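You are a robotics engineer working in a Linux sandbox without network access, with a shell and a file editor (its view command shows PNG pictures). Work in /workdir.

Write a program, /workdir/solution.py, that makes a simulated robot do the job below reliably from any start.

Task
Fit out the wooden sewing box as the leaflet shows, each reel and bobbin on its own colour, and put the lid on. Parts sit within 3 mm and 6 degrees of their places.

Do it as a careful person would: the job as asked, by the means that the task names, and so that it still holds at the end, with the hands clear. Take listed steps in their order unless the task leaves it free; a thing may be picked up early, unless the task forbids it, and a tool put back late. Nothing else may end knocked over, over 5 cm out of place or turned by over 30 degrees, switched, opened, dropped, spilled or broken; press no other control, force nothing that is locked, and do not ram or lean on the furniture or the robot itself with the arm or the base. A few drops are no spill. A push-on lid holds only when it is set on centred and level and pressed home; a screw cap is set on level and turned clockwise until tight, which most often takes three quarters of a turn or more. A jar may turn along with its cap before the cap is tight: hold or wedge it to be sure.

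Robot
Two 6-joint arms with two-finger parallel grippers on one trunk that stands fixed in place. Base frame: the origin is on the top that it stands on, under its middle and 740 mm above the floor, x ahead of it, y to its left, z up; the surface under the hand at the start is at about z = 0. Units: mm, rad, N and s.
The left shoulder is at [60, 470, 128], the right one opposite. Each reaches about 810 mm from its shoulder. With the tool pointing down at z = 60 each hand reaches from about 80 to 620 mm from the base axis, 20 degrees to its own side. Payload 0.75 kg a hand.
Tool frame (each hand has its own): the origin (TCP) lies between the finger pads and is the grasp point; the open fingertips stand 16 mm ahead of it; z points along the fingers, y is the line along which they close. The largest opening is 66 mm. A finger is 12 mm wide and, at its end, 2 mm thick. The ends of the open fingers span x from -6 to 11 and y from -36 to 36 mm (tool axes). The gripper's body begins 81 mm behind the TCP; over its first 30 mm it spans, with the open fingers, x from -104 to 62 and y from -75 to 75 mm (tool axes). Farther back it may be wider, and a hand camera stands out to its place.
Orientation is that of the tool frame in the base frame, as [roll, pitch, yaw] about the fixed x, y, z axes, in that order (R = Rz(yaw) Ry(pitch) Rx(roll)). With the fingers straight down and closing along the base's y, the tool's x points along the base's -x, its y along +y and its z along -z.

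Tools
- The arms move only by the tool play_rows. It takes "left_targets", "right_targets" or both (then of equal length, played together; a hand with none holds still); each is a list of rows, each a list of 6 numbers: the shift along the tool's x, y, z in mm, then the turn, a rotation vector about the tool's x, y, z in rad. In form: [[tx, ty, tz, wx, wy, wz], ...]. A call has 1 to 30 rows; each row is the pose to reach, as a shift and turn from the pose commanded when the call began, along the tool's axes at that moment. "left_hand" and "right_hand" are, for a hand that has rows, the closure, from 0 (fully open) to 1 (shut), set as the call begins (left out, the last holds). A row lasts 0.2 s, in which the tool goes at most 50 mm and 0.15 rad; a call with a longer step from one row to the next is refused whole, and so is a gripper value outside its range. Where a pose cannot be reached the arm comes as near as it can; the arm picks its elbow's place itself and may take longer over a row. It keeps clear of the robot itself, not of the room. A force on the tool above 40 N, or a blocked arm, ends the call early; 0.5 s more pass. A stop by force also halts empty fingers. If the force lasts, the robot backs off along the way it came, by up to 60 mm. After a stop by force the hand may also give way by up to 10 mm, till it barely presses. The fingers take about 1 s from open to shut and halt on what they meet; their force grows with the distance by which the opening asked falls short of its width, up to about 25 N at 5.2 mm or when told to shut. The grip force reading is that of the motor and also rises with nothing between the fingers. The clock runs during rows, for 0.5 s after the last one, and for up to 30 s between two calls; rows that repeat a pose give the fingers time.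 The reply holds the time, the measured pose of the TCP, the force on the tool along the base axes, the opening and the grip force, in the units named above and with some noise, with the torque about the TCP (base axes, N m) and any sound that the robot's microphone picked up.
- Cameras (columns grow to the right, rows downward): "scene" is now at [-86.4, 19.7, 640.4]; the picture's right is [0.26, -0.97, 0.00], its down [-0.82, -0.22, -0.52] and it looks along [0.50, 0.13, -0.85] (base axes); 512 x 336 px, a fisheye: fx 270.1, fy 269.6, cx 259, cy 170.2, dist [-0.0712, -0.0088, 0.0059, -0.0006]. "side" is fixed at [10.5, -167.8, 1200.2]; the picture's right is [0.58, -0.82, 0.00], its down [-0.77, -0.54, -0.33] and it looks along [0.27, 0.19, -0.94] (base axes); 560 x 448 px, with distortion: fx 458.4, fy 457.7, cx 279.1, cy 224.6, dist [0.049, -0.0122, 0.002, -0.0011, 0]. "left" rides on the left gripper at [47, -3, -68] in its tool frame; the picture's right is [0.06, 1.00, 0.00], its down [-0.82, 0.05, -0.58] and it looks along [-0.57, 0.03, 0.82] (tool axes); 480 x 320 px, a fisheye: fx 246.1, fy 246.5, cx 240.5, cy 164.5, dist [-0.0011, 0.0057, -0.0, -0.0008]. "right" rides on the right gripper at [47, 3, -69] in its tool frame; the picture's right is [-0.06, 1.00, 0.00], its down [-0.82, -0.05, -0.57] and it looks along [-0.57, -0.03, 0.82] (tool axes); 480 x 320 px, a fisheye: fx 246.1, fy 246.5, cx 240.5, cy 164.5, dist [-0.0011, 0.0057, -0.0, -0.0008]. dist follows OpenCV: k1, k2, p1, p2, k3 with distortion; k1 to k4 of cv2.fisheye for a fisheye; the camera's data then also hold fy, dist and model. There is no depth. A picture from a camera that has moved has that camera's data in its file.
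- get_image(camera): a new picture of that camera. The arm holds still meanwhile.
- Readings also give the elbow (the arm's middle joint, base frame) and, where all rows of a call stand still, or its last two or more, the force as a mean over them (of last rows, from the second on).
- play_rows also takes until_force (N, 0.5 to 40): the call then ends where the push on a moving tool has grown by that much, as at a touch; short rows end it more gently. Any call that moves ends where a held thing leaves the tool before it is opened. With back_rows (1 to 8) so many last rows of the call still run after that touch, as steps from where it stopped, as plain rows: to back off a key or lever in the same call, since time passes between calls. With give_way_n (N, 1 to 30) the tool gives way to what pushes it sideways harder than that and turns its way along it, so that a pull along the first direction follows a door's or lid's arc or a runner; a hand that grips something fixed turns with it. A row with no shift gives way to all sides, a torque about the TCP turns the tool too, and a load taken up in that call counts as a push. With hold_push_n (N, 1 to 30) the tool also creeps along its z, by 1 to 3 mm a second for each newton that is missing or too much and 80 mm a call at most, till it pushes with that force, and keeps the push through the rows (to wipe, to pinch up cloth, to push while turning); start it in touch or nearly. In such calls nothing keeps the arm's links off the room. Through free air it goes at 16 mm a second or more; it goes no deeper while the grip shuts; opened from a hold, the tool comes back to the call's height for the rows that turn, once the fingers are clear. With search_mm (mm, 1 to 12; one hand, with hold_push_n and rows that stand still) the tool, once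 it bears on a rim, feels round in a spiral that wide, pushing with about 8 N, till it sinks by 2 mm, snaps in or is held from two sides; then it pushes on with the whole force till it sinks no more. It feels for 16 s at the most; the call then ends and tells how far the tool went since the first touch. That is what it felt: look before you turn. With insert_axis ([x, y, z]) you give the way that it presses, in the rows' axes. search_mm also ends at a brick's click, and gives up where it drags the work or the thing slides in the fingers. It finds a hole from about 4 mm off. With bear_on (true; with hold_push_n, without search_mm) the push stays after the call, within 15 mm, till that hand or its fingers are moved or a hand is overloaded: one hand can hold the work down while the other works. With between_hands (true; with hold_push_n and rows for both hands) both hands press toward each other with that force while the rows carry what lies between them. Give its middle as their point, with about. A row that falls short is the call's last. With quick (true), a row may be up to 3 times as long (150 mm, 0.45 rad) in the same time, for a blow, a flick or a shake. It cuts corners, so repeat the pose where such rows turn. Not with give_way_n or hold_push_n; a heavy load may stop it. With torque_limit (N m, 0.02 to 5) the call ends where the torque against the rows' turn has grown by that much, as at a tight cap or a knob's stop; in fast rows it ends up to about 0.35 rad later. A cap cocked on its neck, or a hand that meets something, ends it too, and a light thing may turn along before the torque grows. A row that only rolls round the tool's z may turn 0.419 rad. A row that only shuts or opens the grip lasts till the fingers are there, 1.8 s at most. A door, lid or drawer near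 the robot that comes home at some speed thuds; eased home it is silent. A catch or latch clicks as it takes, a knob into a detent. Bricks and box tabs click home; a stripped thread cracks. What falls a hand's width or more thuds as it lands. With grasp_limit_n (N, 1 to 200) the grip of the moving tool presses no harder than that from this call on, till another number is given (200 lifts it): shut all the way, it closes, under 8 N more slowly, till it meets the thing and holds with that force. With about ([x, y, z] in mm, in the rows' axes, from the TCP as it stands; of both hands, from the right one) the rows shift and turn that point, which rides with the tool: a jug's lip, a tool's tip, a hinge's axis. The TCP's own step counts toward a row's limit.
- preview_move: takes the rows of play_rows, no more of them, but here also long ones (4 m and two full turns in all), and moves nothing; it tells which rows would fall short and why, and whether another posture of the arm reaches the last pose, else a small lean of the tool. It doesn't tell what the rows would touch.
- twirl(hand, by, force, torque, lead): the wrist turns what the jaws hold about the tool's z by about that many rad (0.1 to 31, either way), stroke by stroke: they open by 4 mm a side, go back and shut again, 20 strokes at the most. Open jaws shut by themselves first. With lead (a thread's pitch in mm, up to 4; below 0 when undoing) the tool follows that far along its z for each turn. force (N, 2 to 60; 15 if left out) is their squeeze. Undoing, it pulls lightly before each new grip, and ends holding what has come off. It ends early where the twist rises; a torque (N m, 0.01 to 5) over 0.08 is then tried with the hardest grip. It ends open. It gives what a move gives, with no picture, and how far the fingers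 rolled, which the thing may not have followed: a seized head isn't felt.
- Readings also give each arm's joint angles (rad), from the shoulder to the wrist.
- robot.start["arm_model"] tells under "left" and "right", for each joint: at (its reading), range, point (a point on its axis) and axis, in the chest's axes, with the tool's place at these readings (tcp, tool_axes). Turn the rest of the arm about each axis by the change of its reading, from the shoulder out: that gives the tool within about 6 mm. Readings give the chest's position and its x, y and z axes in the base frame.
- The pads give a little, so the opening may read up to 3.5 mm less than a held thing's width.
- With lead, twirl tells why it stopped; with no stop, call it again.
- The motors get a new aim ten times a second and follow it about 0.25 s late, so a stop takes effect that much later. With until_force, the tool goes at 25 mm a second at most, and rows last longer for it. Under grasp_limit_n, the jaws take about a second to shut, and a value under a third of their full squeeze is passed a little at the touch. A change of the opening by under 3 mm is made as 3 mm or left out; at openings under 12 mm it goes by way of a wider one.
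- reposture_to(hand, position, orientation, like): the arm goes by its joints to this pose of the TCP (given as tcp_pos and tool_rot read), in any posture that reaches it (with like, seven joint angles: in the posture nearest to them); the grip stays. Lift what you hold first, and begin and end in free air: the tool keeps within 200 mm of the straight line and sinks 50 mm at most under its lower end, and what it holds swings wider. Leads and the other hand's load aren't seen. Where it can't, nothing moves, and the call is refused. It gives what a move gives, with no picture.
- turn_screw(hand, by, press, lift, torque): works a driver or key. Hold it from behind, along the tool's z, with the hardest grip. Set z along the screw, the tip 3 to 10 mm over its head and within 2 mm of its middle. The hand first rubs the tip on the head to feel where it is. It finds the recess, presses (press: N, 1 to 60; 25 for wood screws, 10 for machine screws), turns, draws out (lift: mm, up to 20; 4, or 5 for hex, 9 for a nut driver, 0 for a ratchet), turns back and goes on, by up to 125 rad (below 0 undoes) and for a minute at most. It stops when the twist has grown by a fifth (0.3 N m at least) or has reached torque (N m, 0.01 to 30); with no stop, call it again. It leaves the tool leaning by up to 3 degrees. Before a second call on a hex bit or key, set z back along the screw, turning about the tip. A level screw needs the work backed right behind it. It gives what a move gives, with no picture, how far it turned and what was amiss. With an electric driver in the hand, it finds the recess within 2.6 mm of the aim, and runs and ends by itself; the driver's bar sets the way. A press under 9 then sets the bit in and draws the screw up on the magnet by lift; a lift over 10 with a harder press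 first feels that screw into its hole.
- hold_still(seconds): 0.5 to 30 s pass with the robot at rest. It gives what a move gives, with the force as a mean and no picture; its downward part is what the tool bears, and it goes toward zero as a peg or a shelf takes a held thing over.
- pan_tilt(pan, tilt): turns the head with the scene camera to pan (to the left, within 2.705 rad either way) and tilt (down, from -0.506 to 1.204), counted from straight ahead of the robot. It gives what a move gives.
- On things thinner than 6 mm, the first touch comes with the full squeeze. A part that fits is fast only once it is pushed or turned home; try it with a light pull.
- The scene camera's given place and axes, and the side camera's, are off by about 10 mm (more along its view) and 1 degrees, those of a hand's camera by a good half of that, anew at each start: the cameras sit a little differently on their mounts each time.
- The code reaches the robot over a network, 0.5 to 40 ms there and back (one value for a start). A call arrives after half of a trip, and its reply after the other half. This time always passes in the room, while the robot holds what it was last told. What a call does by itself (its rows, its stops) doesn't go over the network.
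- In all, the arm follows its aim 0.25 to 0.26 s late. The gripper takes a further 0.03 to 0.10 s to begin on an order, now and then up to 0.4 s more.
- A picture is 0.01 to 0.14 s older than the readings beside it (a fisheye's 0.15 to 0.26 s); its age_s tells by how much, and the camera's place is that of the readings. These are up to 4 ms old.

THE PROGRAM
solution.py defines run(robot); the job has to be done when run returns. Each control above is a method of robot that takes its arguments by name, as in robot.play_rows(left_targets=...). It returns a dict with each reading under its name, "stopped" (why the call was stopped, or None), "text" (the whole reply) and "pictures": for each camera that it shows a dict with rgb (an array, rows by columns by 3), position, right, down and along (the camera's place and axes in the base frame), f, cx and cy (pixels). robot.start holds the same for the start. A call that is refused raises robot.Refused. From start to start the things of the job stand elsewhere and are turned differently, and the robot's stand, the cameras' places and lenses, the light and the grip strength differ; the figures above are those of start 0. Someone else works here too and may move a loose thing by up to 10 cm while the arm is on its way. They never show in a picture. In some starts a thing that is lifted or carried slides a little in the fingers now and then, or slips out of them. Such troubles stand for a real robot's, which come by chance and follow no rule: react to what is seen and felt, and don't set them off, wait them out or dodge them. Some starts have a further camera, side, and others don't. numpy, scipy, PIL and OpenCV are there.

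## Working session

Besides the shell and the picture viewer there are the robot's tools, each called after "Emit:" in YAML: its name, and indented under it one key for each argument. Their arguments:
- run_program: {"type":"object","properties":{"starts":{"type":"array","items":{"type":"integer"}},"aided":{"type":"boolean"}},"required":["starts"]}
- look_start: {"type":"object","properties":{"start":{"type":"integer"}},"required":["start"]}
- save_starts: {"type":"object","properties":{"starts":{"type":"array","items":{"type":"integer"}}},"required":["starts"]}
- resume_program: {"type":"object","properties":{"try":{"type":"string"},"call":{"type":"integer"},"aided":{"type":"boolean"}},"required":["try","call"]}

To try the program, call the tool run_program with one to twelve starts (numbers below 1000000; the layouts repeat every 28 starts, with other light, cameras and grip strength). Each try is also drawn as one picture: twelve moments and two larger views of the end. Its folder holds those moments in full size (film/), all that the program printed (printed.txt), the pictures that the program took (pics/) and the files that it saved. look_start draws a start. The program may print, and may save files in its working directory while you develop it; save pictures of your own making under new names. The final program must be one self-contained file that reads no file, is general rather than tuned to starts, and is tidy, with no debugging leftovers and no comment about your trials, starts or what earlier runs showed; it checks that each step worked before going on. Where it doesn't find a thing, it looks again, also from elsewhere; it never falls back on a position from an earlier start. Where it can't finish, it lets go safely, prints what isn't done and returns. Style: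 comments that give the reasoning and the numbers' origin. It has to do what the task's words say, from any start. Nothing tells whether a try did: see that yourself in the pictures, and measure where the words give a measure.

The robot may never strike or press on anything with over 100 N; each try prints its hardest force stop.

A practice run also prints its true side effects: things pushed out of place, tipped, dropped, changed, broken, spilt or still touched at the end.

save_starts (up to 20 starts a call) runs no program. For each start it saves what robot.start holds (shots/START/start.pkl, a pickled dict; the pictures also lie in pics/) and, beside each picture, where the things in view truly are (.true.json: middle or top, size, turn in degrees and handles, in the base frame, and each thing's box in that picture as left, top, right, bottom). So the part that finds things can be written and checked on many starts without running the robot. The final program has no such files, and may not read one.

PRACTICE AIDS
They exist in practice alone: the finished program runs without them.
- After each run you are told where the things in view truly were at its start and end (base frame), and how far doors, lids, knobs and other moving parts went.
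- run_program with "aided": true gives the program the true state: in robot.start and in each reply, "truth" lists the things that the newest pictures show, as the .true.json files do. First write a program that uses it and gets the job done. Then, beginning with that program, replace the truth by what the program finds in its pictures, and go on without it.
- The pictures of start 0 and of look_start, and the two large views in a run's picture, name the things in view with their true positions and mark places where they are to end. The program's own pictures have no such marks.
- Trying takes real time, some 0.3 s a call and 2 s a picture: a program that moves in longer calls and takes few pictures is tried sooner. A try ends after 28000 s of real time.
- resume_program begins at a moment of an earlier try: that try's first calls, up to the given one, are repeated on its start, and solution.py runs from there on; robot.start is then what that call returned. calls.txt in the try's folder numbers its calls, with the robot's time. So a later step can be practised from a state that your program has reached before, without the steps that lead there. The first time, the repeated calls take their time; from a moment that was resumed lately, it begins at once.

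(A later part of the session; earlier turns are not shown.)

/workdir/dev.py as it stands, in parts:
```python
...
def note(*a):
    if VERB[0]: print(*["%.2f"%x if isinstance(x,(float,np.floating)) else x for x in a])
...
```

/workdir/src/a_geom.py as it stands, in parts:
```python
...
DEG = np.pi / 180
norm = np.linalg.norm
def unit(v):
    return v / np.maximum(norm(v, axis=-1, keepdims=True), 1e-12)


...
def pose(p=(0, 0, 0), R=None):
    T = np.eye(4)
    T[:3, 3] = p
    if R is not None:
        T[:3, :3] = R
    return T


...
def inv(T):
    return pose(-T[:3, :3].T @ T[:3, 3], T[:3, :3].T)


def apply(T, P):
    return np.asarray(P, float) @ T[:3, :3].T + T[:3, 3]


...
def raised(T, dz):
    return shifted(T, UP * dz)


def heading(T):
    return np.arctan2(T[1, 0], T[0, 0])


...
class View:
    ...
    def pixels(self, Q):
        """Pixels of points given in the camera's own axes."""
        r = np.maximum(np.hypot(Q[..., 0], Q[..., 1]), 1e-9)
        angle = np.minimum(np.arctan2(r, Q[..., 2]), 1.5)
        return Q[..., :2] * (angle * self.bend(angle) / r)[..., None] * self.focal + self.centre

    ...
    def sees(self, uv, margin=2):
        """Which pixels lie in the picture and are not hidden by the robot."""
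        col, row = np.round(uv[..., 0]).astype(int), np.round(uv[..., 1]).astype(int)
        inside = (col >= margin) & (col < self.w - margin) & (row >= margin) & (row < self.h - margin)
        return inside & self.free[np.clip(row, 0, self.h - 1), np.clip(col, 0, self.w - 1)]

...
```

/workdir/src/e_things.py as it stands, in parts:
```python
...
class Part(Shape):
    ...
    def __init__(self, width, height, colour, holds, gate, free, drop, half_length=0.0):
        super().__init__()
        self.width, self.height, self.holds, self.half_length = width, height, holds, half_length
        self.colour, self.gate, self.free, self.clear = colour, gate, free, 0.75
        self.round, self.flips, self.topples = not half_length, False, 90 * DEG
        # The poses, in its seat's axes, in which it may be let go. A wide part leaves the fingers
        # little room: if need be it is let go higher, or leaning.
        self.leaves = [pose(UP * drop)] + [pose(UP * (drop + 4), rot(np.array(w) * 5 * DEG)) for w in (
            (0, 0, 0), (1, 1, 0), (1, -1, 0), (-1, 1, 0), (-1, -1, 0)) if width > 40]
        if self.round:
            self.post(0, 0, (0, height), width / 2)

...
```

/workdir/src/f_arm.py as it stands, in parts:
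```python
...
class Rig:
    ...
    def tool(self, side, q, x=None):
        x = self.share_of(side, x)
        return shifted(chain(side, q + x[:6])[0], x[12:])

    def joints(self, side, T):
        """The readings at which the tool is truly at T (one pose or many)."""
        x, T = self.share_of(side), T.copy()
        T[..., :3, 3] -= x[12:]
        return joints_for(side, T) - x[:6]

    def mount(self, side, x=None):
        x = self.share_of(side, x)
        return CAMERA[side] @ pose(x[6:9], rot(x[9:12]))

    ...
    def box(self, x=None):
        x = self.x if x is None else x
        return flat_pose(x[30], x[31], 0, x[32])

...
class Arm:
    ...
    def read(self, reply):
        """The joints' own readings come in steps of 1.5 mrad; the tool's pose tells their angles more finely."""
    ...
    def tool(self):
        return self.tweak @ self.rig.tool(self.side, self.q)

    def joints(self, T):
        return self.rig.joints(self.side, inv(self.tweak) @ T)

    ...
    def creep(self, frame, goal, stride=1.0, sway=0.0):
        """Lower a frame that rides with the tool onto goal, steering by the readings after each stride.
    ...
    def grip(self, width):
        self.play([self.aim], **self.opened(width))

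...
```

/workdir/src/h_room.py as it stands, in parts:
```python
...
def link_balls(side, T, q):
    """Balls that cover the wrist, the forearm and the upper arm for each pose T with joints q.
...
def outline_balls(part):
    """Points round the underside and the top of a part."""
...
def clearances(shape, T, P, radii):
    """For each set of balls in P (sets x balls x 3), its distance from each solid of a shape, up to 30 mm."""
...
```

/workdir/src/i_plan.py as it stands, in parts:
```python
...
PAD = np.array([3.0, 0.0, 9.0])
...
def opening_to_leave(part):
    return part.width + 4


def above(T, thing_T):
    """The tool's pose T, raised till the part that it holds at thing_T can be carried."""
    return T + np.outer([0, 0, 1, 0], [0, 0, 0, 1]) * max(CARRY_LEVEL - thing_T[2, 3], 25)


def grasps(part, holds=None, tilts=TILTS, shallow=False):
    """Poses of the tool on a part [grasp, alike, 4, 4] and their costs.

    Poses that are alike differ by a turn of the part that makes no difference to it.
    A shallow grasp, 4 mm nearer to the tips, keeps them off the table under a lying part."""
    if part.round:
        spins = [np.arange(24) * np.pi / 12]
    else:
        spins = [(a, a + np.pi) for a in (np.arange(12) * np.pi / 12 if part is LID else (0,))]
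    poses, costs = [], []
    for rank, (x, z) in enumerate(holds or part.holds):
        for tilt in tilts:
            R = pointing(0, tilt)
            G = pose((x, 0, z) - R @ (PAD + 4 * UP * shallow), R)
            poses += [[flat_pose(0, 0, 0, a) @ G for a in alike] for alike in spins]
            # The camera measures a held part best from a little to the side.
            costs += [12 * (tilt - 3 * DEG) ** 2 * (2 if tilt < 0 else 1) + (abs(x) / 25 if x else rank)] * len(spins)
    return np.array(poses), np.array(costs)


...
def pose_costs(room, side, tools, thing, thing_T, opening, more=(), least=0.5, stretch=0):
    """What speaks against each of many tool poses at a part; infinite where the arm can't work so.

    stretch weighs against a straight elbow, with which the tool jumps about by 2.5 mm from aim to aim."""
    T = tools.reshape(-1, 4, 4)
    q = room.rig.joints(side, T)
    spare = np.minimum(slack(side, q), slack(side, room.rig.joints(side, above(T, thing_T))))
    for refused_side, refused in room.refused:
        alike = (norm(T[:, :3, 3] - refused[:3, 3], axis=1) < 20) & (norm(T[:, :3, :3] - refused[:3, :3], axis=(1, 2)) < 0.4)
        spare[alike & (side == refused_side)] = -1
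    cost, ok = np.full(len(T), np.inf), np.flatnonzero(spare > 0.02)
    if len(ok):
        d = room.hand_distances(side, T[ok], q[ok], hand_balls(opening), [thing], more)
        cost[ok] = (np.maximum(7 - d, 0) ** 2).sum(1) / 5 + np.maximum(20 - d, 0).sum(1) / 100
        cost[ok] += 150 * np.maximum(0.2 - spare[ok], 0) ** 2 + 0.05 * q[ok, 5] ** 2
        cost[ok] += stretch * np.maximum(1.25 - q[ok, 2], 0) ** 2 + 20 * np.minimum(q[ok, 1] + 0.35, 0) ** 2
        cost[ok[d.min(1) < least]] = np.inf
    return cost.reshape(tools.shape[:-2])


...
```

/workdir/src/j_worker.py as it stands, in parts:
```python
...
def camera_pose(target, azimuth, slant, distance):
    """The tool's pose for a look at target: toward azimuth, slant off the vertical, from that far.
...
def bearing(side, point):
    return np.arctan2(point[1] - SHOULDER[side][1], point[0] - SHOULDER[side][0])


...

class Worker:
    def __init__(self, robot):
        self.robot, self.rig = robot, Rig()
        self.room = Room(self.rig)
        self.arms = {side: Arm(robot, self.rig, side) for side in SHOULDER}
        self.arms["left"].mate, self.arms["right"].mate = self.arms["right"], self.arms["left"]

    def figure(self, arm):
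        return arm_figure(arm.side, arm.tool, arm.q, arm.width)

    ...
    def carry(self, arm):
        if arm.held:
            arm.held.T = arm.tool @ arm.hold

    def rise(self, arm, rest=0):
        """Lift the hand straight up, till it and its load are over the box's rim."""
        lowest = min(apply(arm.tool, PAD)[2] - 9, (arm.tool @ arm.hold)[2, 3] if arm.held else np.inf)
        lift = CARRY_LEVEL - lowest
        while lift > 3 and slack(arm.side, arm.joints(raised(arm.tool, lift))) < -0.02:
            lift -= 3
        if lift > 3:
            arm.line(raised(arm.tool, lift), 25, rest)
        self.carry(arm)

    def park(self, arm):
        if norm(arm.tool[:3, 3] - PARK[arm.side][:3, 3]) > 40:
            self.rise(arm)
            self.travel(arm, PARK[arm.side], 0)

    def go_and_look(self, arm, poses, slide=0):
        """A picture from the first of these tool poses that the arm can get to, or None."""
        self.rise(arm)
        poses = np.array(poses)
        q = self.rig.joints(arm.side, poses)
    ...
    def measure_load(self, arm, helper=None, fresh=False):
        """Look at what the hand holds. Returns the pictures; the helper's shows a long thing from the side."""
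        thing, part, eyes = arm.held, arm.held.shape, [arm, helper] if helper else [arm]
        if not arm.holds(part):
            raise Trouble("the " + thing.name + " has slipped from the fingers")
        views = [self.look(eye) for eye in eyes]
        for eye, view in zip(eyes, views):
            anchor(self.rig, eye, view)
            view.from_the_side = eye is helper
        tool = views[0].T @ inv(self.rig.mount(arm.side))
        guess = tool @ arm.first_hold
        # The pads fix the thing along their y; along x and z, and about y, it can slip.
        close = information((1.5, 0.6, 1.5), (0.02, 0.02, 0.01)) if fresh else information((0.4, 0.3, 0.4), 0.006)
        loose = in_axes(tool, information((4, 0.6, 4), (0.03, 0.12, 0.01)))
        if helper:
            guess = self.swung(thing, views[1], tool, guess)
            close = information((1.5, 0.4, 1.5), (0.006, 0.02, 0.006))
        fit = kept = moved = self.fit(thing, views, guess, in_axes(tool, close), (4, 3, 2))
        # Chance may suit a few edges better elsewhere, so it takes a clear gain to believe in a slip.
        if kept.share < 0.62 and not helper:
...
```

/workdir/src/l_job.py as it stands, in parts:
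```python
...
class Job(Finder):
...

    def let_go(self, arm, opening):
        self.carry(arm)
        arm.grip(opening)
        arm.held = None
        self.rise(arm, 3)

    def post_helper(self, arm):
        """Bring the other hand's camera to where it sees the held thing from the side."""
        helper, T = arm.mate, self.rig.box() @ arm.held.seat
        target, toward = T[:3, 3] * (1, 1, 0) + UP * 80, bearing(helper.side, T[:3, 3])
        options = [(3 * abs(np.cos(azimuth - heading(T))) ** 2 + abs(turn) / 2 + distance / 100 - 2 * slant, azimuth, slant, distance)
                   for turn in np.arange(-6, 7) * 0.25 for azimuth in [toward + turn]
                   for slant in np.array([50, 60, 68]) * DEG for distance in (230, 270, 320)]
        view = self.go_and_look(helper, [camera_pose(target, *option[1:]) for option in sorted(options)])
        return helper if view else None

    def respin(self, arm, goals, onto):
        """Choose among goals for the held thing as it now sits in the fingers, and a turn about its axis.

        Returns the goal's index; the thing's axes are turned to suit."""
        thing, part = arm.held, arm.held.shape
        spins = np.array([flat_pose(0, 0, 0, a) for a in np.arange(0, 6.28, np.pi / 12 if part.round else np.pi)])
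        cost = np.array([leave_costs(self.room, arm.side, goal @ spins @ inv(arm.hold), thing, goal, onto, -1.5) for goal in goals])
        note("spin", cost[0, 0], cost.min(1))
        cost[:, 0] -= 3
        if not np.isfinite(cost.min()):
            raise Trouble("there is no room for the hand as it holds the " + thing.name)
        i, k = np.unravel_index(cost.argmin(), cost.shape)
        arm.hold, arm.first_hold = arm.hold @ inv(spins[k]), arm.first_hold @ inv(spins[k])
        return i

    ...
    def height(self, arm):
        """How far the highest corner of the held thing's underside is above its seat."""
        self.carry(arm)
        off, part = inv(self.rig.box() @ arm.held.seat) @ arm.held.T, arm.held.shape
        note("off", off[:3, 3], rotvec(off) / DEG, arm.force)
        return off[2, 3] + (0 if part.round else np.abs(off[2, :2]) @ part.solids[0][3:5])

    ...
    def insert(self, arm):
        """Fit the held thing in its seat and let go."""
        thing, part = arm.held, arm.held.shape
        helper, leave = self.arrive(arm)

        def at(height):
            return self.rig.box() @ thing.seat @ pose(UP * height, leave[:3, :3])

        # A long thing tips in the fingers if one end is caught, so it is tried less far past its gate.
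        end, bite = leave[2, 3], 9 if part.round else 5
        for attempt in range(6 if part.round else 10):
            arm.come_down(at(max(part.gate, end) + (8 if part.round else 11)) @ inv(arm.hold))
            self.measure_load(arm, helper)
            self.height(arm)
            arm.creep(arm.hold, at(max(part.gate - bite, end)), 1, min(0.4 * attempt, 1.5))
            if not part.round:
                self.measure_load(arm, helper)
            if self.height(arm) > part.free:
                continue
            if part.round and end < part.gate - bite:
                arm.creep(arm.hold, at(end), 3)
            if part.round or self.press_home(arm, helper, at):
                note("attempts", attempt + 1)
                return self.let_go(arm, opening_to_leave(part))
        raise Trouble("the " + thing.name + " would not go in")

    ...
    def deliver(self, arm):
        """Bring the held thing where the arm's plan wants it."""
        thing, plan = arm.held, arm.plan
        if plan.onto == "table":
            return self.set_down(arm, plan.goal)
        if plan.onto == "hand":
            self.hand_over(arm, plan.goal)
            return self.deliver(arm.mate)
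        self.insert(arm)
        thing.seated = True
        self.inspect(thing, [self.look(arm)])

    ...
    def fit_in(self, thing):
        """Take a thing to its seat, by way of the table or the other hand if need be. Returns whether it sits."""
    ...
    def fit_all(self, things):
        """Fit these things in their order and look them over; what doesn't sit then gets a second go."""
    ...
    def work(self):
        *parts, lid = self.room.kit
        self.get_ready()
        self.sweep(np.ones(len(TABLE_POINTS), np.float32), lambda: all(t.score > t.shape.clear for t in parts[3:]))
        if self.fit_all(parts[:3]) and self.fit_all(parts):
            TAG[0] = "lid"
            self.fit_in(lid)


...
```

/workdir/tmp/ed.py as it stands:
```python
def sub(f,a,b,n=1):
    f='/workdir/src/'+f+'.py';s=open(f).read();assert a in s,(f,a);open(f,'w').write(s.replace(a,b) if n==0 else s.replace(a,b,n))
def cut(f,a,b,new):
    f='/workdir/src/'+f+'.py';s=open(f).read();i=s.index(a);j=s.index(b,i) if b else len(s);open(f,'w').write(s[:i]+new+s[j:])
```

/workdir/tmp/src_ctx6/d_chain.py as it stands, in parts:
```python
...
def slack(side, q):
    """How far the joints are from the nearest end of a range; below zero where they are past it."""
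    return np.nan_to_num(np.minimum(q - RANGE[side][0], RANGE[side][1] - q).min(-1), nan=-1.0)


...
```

```bash
cd /workdir && cp -r src tmp/src_ctx8 && cat > tmp/e1.py <<'EOF'
exec(open('tmp/ed.py').read())
# 1a: dividers lie square between the pads
sub('j_worker','''class Worker:
''','''def between_pads(hold):
    """A divider's pose in the tool's axes, put square to the flat pads and midway between them."""
    x, y = unit(hold[:3, 0] * (1, 0, 1)), np.array([0, np.sign(hold[1, 1]), 0])
    return pose(hold[:3, 3] * (1, 0, 1), np.stack([x, y, np.cross(x, y)], 1))


class Worker:
''')
sub('j_worker','''        guess = tool @ arm.first_hold
''','''        guess = tool @ (between_pads(arm.first_hold) if part.flat and arm.width < 10 else arm.first_hold)
''')
sub('e_things','''        self.round, self.flips, self.topples = not half_length, False, 90 * DEG
''','''        self.round, self.flat, self.flips, self.topples = not half_length, width < 10, False, 90 * DEG
''')
sub('i_plan','abs(x) / 25 if x','abs(x) / 15 if x')
# 2: rise by the lowest corner
sub('j_worker','''        lowest = min(apply(arm.tool, PAD)[2] - 9, (arm.tool @ arm.hold)[2, 3] if arm.held else np.inf)
''','''        lowest = apply(arm.tool, PAD)[2] - 9
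        if arm.held:
            lowest = min(lowest, apply(arm.tool @ arm.hold, outline_balls(arm.held.shape)[:, :3])[:, 2].min())
''')
sub('l_job','''                self.rise(arm)
            except Trouble:
                continue
''','''                self.rise(arm)
                if arm.held:
                    self.measure_load(arm)
                    self.rise(arm)
            except Trouble:
                continue
''')
# 3: seated at release
sub('l_job','''                note("attempts", attempt + 1)
                return self.let_go(arm, opening_to_leave(part))
''','''                note("attempts", attempt + 1)
                return self.let_go(arm, opening_to_leave(part), True)
''')
sub('l_job','''    def let_go(self, arm, opening):
        self.carry(arm)
        arm.grip(opening)
        arm.held = None
''','''    def let_go(self, arm, opening, seated=False):
        self.carry(arm)
        arm.grip(opening)
        if arm.held:
            arm.held.seated, arm.held = seated, None
''')
sub('l_job','''        thing.seated = True
        self.inspect''','''        self.inspect''')
sub('l_job','''        if self.fit_all(parts[:3]) and self.fit_all(parts):
            TAG[0] = "lid"
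            self.fit_in(lid)
''','''        if self.fit_all(parts[:3]) and self.fit_all(parts):
            self.fit_all([lid])
''')
# 4: walls at the lifted pose
sub('i_plan','''    q = room.rig.joints(side, T)
    spare = np.minimum(slack(side, q), slack(side, room.rig.joints(side, above(T, thing_T))))
''','''    lifted = above(T, thing_T)
    q, q_lifted = room.rig.joints(side, T), room.rig.joints(side, lifted)
    spare = np.minimum(slack(side, q), slack(side, q_lifted))
''')
sub('i_plan','''        cost[ok] = (np.maximum(7 - d''','''        # As a folded arm lifts, its elbow swings back toward the wall; that gets 5 mm more.
        links = link_balls(side, lifted[ok], q_lifted[ok])
        d = np.hstack([d] + [clearances(wall.shape, wall.T, *links) - 5 for wall in room.walls.values()])
        cost[ok] = (np.maximum(7 - d''')
# 1b: helper's pose
cut('l_job','    def post_helper','    def respin','''    def post_helper(self, arm):
        """Bring the other hand's camera to where it sees the held thing from the side, and the box with it."""
        helper, part, seat = arm.mate, arm.held.shape, self.rig.box() @ arm.held.seat
        toward, lens = bearing(helper.side, seat[:3, 3]), self.lens[helper.side]
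        options = np.array(list(itertools.product(toward + np.arange(-6, 7) * 0.25, np.array([50, 60, 68]) * DEG,
                                                  (230, 270, 320), (70, 95, 120))))
        poses = np.array([camera_pose(np.r_[seat[:2, 3], z], *option) for *option, z in options])
        outline = outline_balls(part)[:, :3]
        P = np.vstack([apply(raised(seat, part.gate + 11), outline), apply(raised(seat, 15), outline)])
        shown = np.array([lens.sees(lens.pixels(apply(inv(T @ self.rig.mount(helper.side)), P))).mean() for T in poses])
        azimuth, slant, distance, _ = options.T
        cost = 3 * np.cos(azimuth - heading(seat)) ** 2 + abs(azimuth - toward) / 2 + distance / 100 - 2 * slant - 8 * shown
        poses = poses[np.argsort(cost)]
        for _ in range(3):
            view = self.go_and_look(helper, poses)
            note("helper", view and view.box_fit and view.box_fit.share)
            if view is None or view.box_fit:
                break
            poses = poses[norm(poses[:, :3, 3] - helper.tool[:3, 3], axis=1) > 50]
        return helper if view and view.box_fit else None

''')
# 1c: second check
sub('l_job','''            if self.height(arm) > part.free:
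                continue
            if part.round and end''','''            if self.height(arm) > part.free:
                continue
            if part.flat:
                arm.creep(arm.hold, at(part.gate - 13), 2)
                self.measure_load(arm, helper)
                if self.height(arm) > part.free - 3:
                    continue
            if part.round and end''')
EOF
python tmp/e1.py; ./build; cat tmp/pl1.py; cat tmp/pl1.txt | head -70; cat dev.py | head -60
```

```text
from dev import *
import sys
for s in map(int,sys.argv[1:]):
    rig=Rig();room=Room(rig);from_truth(room,truth(s));room.kit[-1].T=flat_pose(350,-400,0,1)
    room.leaflet.T=flat_pose(545,50)@LEAFLET_LEAN
    out=[];t0=time.time()
    for th in room.kit:
        o=''
        for k in range(3):
            p=next_move(room,th)
            if p is None: o+='NONE';break
            o+='%s%.0f/%d/e%.1f'%(p.side[0],p.cost,round(np.arctan2(-p.leave[2,0],-p.leave[2,2])/-DEG),joints_for(p.side,p.goal@p.leave)[2])
            if p.onto=='seat': break
            o+='>'+p.onto[0]+'>';th.T=p.goal
            if p.onto=='hand': break
        out.append(o);th.seated=True
    print(s,' '.join(out),round(time.time()-t0),flush=True)
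1 r3/-8/e1.3 r4/-32/e1.7>h> r3/-8/e1.1 l1/0/e1.5 l1/-16/e1.1 l2/-24/e1.1 l0/0/e1.6 l4/0/e1.0 l3/0/e1.3 l3/0/e1.1 l3/0/e1.2 l15/-16/e1.1 l0/0/e1.4 l1/0/e1.6 l20/0/e2.5>t>l14/0/e1.8 r2/-24/e1.2 12
2 r6/0/e1.2 r5/-40/e2.0>h> r3/-16/e1.3 l0/0/e1.3 l1/-8/e1.2 l2/-16/e1.2 l1/0/e1.2 l3/0/e1.1 l3/0/e1.3 l3/0/e1.3 l3/0/e1.1 l14/-16/e1.5 l0/-8/e1.7 l1/0/e1.7 l18/-8/e2.5>t>l12/-16/e1.6 r1/-16/e1.1 18
3 r3/0/e1.5 r4/-8/e1.1 r1/0/e1.5 l0/0/e1.3 l4/-32/e1.2 l4/-32/e1.1 l1/0/e1.5 l6/-16/e1.1 l3/0/e1.1 l5/0/e0.9 l4/0/e1.0 l19/-16/e0.7 l1/-16/e1.3 NONE l20/-32/e2.2>t>l12/-16/e1.4 r0/-8/e1.3 22
5 r3/0/e1.5 r7/-8/e1.0 r1/0/e1.5 l0/0/e1.4 l6/-32/e1.3 l12/-82/e1.7>t>l9/-46/e0.9>t>r0/0/e1.6 l0/0/e1.6 l5/0/e0.8 l3/0/e1.2 l4/0/e1.0 l4/0/e1.1 l15/-16/e0.9 l1/-16/e1.4 l2/-8/e1.6 l14/-16/e1.5 r0/-8/e1.3 15
6 r3/0/e1.6 r5/0/e1.0 r1/0/e1.5 l0/0/e1.4 l7/-24/e0.9>t>r0/0/e1.5 l4/-24/e0.9 l0/0/e1.6 l6/-8/e0.9 l3/0/e1.2 l4/0/e0.9 l4/0/e1.1 l16/-16/e0.8 l2/-16/e1.4 l3/-8/e1.5 l13/-16/e1.5 r0/-8/e1.4 14
7 r4/-16/e1.9 r7/-16/e1.1 r3/-16/e1.6 l1/-8/e1.7 l3/-16/e1.2 l3/-24/e1.1 l1/-16/e2.0 l4/0/e1.1 l5/0/e1.4 l5/-16/e1.4 l3/0/e1.3 l22/0/e1.3>t>r16/-16/e1.7 l22/46/e1.0>t>l4/-32/e1.3 r8/-32/e1.9 l17/-16/e1.6 r1/-16/e1.4 24
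10 r3/0/e1.5 r2/-16/e1.2 r1/0/e1.3 l9/0/e1.8>t>r3/-16/e1.4 l13/-52/e2.3>t>r3/-24/e1.4 l6/-32/e1.0 l7/-32/e0.9 l7/-24/e0.9 l6/-16/e1.0 l6/-16/e1.0 l8/-24/e1.0 l20/0/e1.8>t>l14/-16/e1.0 l12/-52/e2.2>t>l0/0/e1.2 l1/0/e1.1 l19/-8/e0.8 r0/-8/e1.3 25
11 r4/-16/e1.8 r2/-8/e1.3 r4/-24/e1.3>h> l13/-46/e1.1>t>r4/-24/e1.8 l3/-24/e2.2 l4/-16/e2.2 l7/-32/e1.5 l8/-24/e1.5 l6/-16/e1.5 l6/-16/e1.5 l8/-24/e1.5 l14/-16/e1.8 l0/0/e1.5 l1/0/e1.3 l15/-16/e1.3 r2/-16/e1.2 12
13 r4/-8/e1.1 r9/-24/e1.9 r1/-8/e1.4 l3/-24/e1.6 l1/0/e1.4 l0/0/e1.3 l4/-24/e1.8 l3/0/e1.7 l5/8/e1.6 l3/0/e1.5 l4/0/e1.7 l19/-8/e2.0>t>l13/-16/e1.3 l1/-8/e1.1 l3/-16/e1.2 l30/-32/e1.6 r1/-16/e1.2 12
14 r3/0/e1.3 r5/-32/e1.7>h> r1/-8/e1.2 l0/0/e1.7 l1/-8/e1.1 l12/-46/e1.3>t>r1/-16/e1.6 l0/0/e1.8 l3/0/e1.2 l3/0/e1.5 l3/0/e1.3 l3/0/e1.4 l19/-8/e1.1>t>l13/-16/e1.2 l1/-16/e1.6 l2/0/e1.6 l18/0/e0.9>t>l12/-16/e1.7 r1/-16/e1.2 21
15 r3/-8/e1.3 r4/-40/e1.8>h> r2/-8/e1.2 l0/-8/e1.5 l2/-16/e1.0 l8/-66/e2.4>t>l12/-46/e1.9>t>r2/-16/e1.4 NONE l5/-8/e1.0 l3/0/e1.2 l4/0/e1.0 l4/0/e1.1 l14/-16/e0.9 l0/0/e1.2 l1/0/e1.4 l14/0/e1.7 r2/-16/e1.1 14
16 r4/-8/e1.1 r1/-8/e1.4 r2/-16/e1.3 l1/0/e1.6 l0/0/e1.2 l1/-8/e1.1 l1/-16/e1.6 l3/0/e1.4 l3/0/e1.4 l3/0/e1.3 l3/0/e1.5 l20/0/e2.4>t>l13/-16/e1.0 l14/-52/e2.1>t>l1/-16/e1.2 l2/0/e1.0 l12/-16/e1.3 r1/-16/e1.3 13
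17 r9/-16/e1.1 r3/-16/e1.5 r2/-16/e1.1 l3/-24/e1.8 l1/0/e1.8 l1/0/e1.7 l5/-32/e1.8 l3/0/e1.8 l5/-16/e1.9 l3/0/e1.7 l6/0/e1.8 l13/-16/e1.6 l0/0/e1.3 l2/-8/e1.3 l17/-16/e1.5 r1/-16/e1.2 6
18 r3/0/e1.6 r5/-8/e1.1 r1/0/e1.5 l0/0/e1.4 l3/-24/e1.1 l4/-32/e1.1 l8/-32/e1.1 l6/-16/e1.1 l3/0/e1.1 l5/0/e0.9 l4/0/e1.0 l21/-16/e0.9>t>r15/-16/e1.5 l1/-16/e1.3 l7/-24/e1.8 l20/-32/e1.9>t>l13/-16/e1.4 r0/-8/e1.3 12
19 r3/-8/e1.3 r4/-32/e1.7>h> r1/-8/e1.2 l15/-52/e2.4>t>l0/0/e1.5 l2/-24/e1.3 l2/-24/e1.1 l0/0/e1.7 l4/0/e1.0 l3/0/e1.3 l3/0/e1.1 l3/0/e1.2 l13/-16/e1.0 NONE l1/0/e1.5 l13/-16/e1.6 r1/-16/e1.1 11
20 r3/-8/e1.7 r1/0/e1.4 r7/-8/e1.0 l6/-16/e1.3 l2/-16/e1.9 l3/-8/e2.0 l6/-24/e1.2 l7/-24/e1.3 l6/-16/e1.2 l6/0/e1.4 l7/-24/e1.3 l13/-16/e1.6 l0/0/e1.3 l1/-8/e1.3 l14/-16/e1.0 r1/-8/e1.3 7
21 r8/-8/e1.1 r5/-24/e1.1 r5/-16/e1.4 l1/-8/e1.2 l2/-16/e1.3 l4/-24/e1.3 l1/-8/e1.1 l5/0/e1.1 l3/0/e1.3 l4/0/e1.4 l4/0/e1.1 l16/-16/e1.6 l0/-8/e1.7 l16/-66/e2.4>t>l16/46/e2.8>t>l1/0/e1.7 l18/0/e2.5>t>l12/-16/e1.5 r1/-16/e1.2 14
22 r3/-8/e1.3 r1/0/e1.4 r1/0/e1.3 l0/0/e1.3 l2/-16/e1.0 l3/-24/e1.1 l16/46/e1.6>t>l1/-8/e1.4 l4/0/e1.0 l4/0/e1.0 l5/-8/e1.1 l3/0/e1.2 r24/-52/e2.6>t>r13/-16/e1.2 l2/-24/e1.1 l6/-8/e0.7 l13/-16/e1.0 r0/-8/e1.3 12
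23 r4/-16/e1.7 r8/24/e1.6>h> r3/-16/e1.3 l0/0/e1.7 l1/-8/e1.2 NONE l0/0/e1.9 l3/0/e1.3 l3/0/e1.6 l4/0/e1.4 l3/0/e1.5 l16/-16/e1.3 l3/-24/e1.7 l5/-8/e1.8 l13/-16/e1.8 r2/-16/e1.2 9
24 r4/-8/e1.5 r2/0/e1.2 r4/-24/e1.6>h> l5/-8/e1.4 l11/-52/e1.0>t>l1/-16/e2.1 l1/-8/e2.2 l5/-24/e1.5 l7/-16/e1.6 l6/-16/e1.5 l5/0/e1.7 l7/-24/e1.6 l13/-16/e1.8 l0/0/e1.6 l1/0/e1.4 l20/8/e2.3>t>l13/-16/e1.4 r2/-16/e1.1 14
25 r6/-16/e1.1 r2/-16/e1.2 r4/-8/e1.2 l2/-16/e1.1 l2/-16/e1.2 l4/-24/e1.3 l2/-16/e1.0 l5/0/e1.1 l3/0/e1.1 l4/0/e1.3 l5/0/e0.9 l15/-16/e1.5 l0/0/e1.6 l1/0/e1.5 l12/-16/e1.2 r1/-8/e1.1 7
26 r3/0/e1.4 r4/-32/e1.7>h> r1/0/e1.3 l0/0/e1.3 l13/40/e1.3>t>l2/-24/e1.1 l13/-46/e1.9>t>l4/-24/e0.9 l0/0/e1.5 l6/-16/e1.1 l3/0/e1.1 l5/0/e0.9 l4/0/e1.0 l25/-24/e2.0>t>l14/-16/e0.9 l0/-8/e1.3 l1/0/e1.4 l22/-40/e2.1>t>l14/0/e1.7 r1/-16/e1.3 21
27 r3/0/e1.5 r1/0/e1.3 r10/-16/e0.9 l2/-16/e1.3 l0/0/e1.6 l1/-8/e1.9 l3/-24/e1.1 l4/0/e1.5 l4/0/e1.2 l3/0/e1.4 l6/0/e1.3 l13/-16/e1.5 l0/-8/e1.3 l1/-8/e1.1 l14/-16/e0.9 r0/-8/e1.2 7
import glob,sys,time
VERB=[0]
def note(*a):
    if VERB[0]: print(*["%.2f"%x if isinstance(x,(float,np.floating)) else x for x in a])
sys.path.insert(0,'/workdir')
for _f in sorted(glob.glob('/workdir/src/[a-y]_*.py')): exec(compile(open(_f).read(),_f,'exec'))
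import pickle,json
from common import start,truth,save,tile,big
np.set_printoptions(suppress=True,linewidth=170,precision=2)
def render(view,scene,sub=1):
    r,c=np.mgrid[:view.h*sub,:view.w*sub];uv=(np.stack([c,r],-1).reshape(-1,2)+.5)/sub-.5
    out=[cast(scene,view.T[:3,3],view.rays(u)@view.T[:3,:3].T)[1] for u in np.array_split(uv,10*sub*sub)]
    return np.clip(np.vstack(out),0,255).reshape(view.h*sub,view.w*sub,3).astype(np.uint8)
def dots(im,uv,s,col=(0,255,255),r=1):
    for u in uv: cv2.circle(im,tuple(np.round(((u+.5)*s-.5)*8).astype(int).tolist()),r*8,col,-1,cv2.LINE_AA,3)
    return im
def overlay(view,scene,s=2,im=None,gain=1.2,spacing=2.5,others=[]):
    im=big(np.clip(view.rgb*gain,0,255).astype(np.uint8),s) if im is None else im
    for i,(sh,T) in enumerate(scene):
        e=visible_edges(view,sh,T,scene[:i]+scene[i+1:]+others,spacing);dots(im,view.project(apply(T,e.P)),s)
    return im
class Fake:
    def __init__(s,st): s.start=st;s.pics=st.get('pictures')
    def get_image(s,camera): return dict(pictures=s.pics)
def from_truth(room,tr):
    """put things where the truth says (dev only)"""
    seen=set();shorts=[]
    by={t.name:t for t in room.kit}
    for t in tr:
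        n=t['name'];c=np.array(t['centre'],float);yaw=t['yaw']*DEG
        if 'box' in n: room.rig.put_box(flat_pose(c[0],c[1],0,yaw),5);continue
        if n=='long divider':
            T=flat_pose(c[0],c[1],8,yaw);by[n].T=T;room.rack.T=T@flat_pose(0,32,-8)
            for th,y in zip(room.kit[1:3],(32,64)): th.T=T@flat_pose(0,y)
            continue
        if n=='short divider': continue
        th=by[n.replace(' cotton','').replace(' plastic','').replace('round ','').replace('silver ','')]
        R=rot((0,0,yaw))@rot((0,t.get('tilt',0)*DEG,0));th.T=pose(c-R[:,2]*th.shape.height/2,R)
    a,b=by['red bobbin'].T[:3,3],by['blue bobbin'].T[:3,3];d=b-a;m=(a+b)/2
    room.board.T=flat_pose(m[0],m[1],0,np.arctan2(d[1],d[0])-np.pi/2)@flat_pose(-8,0)
```

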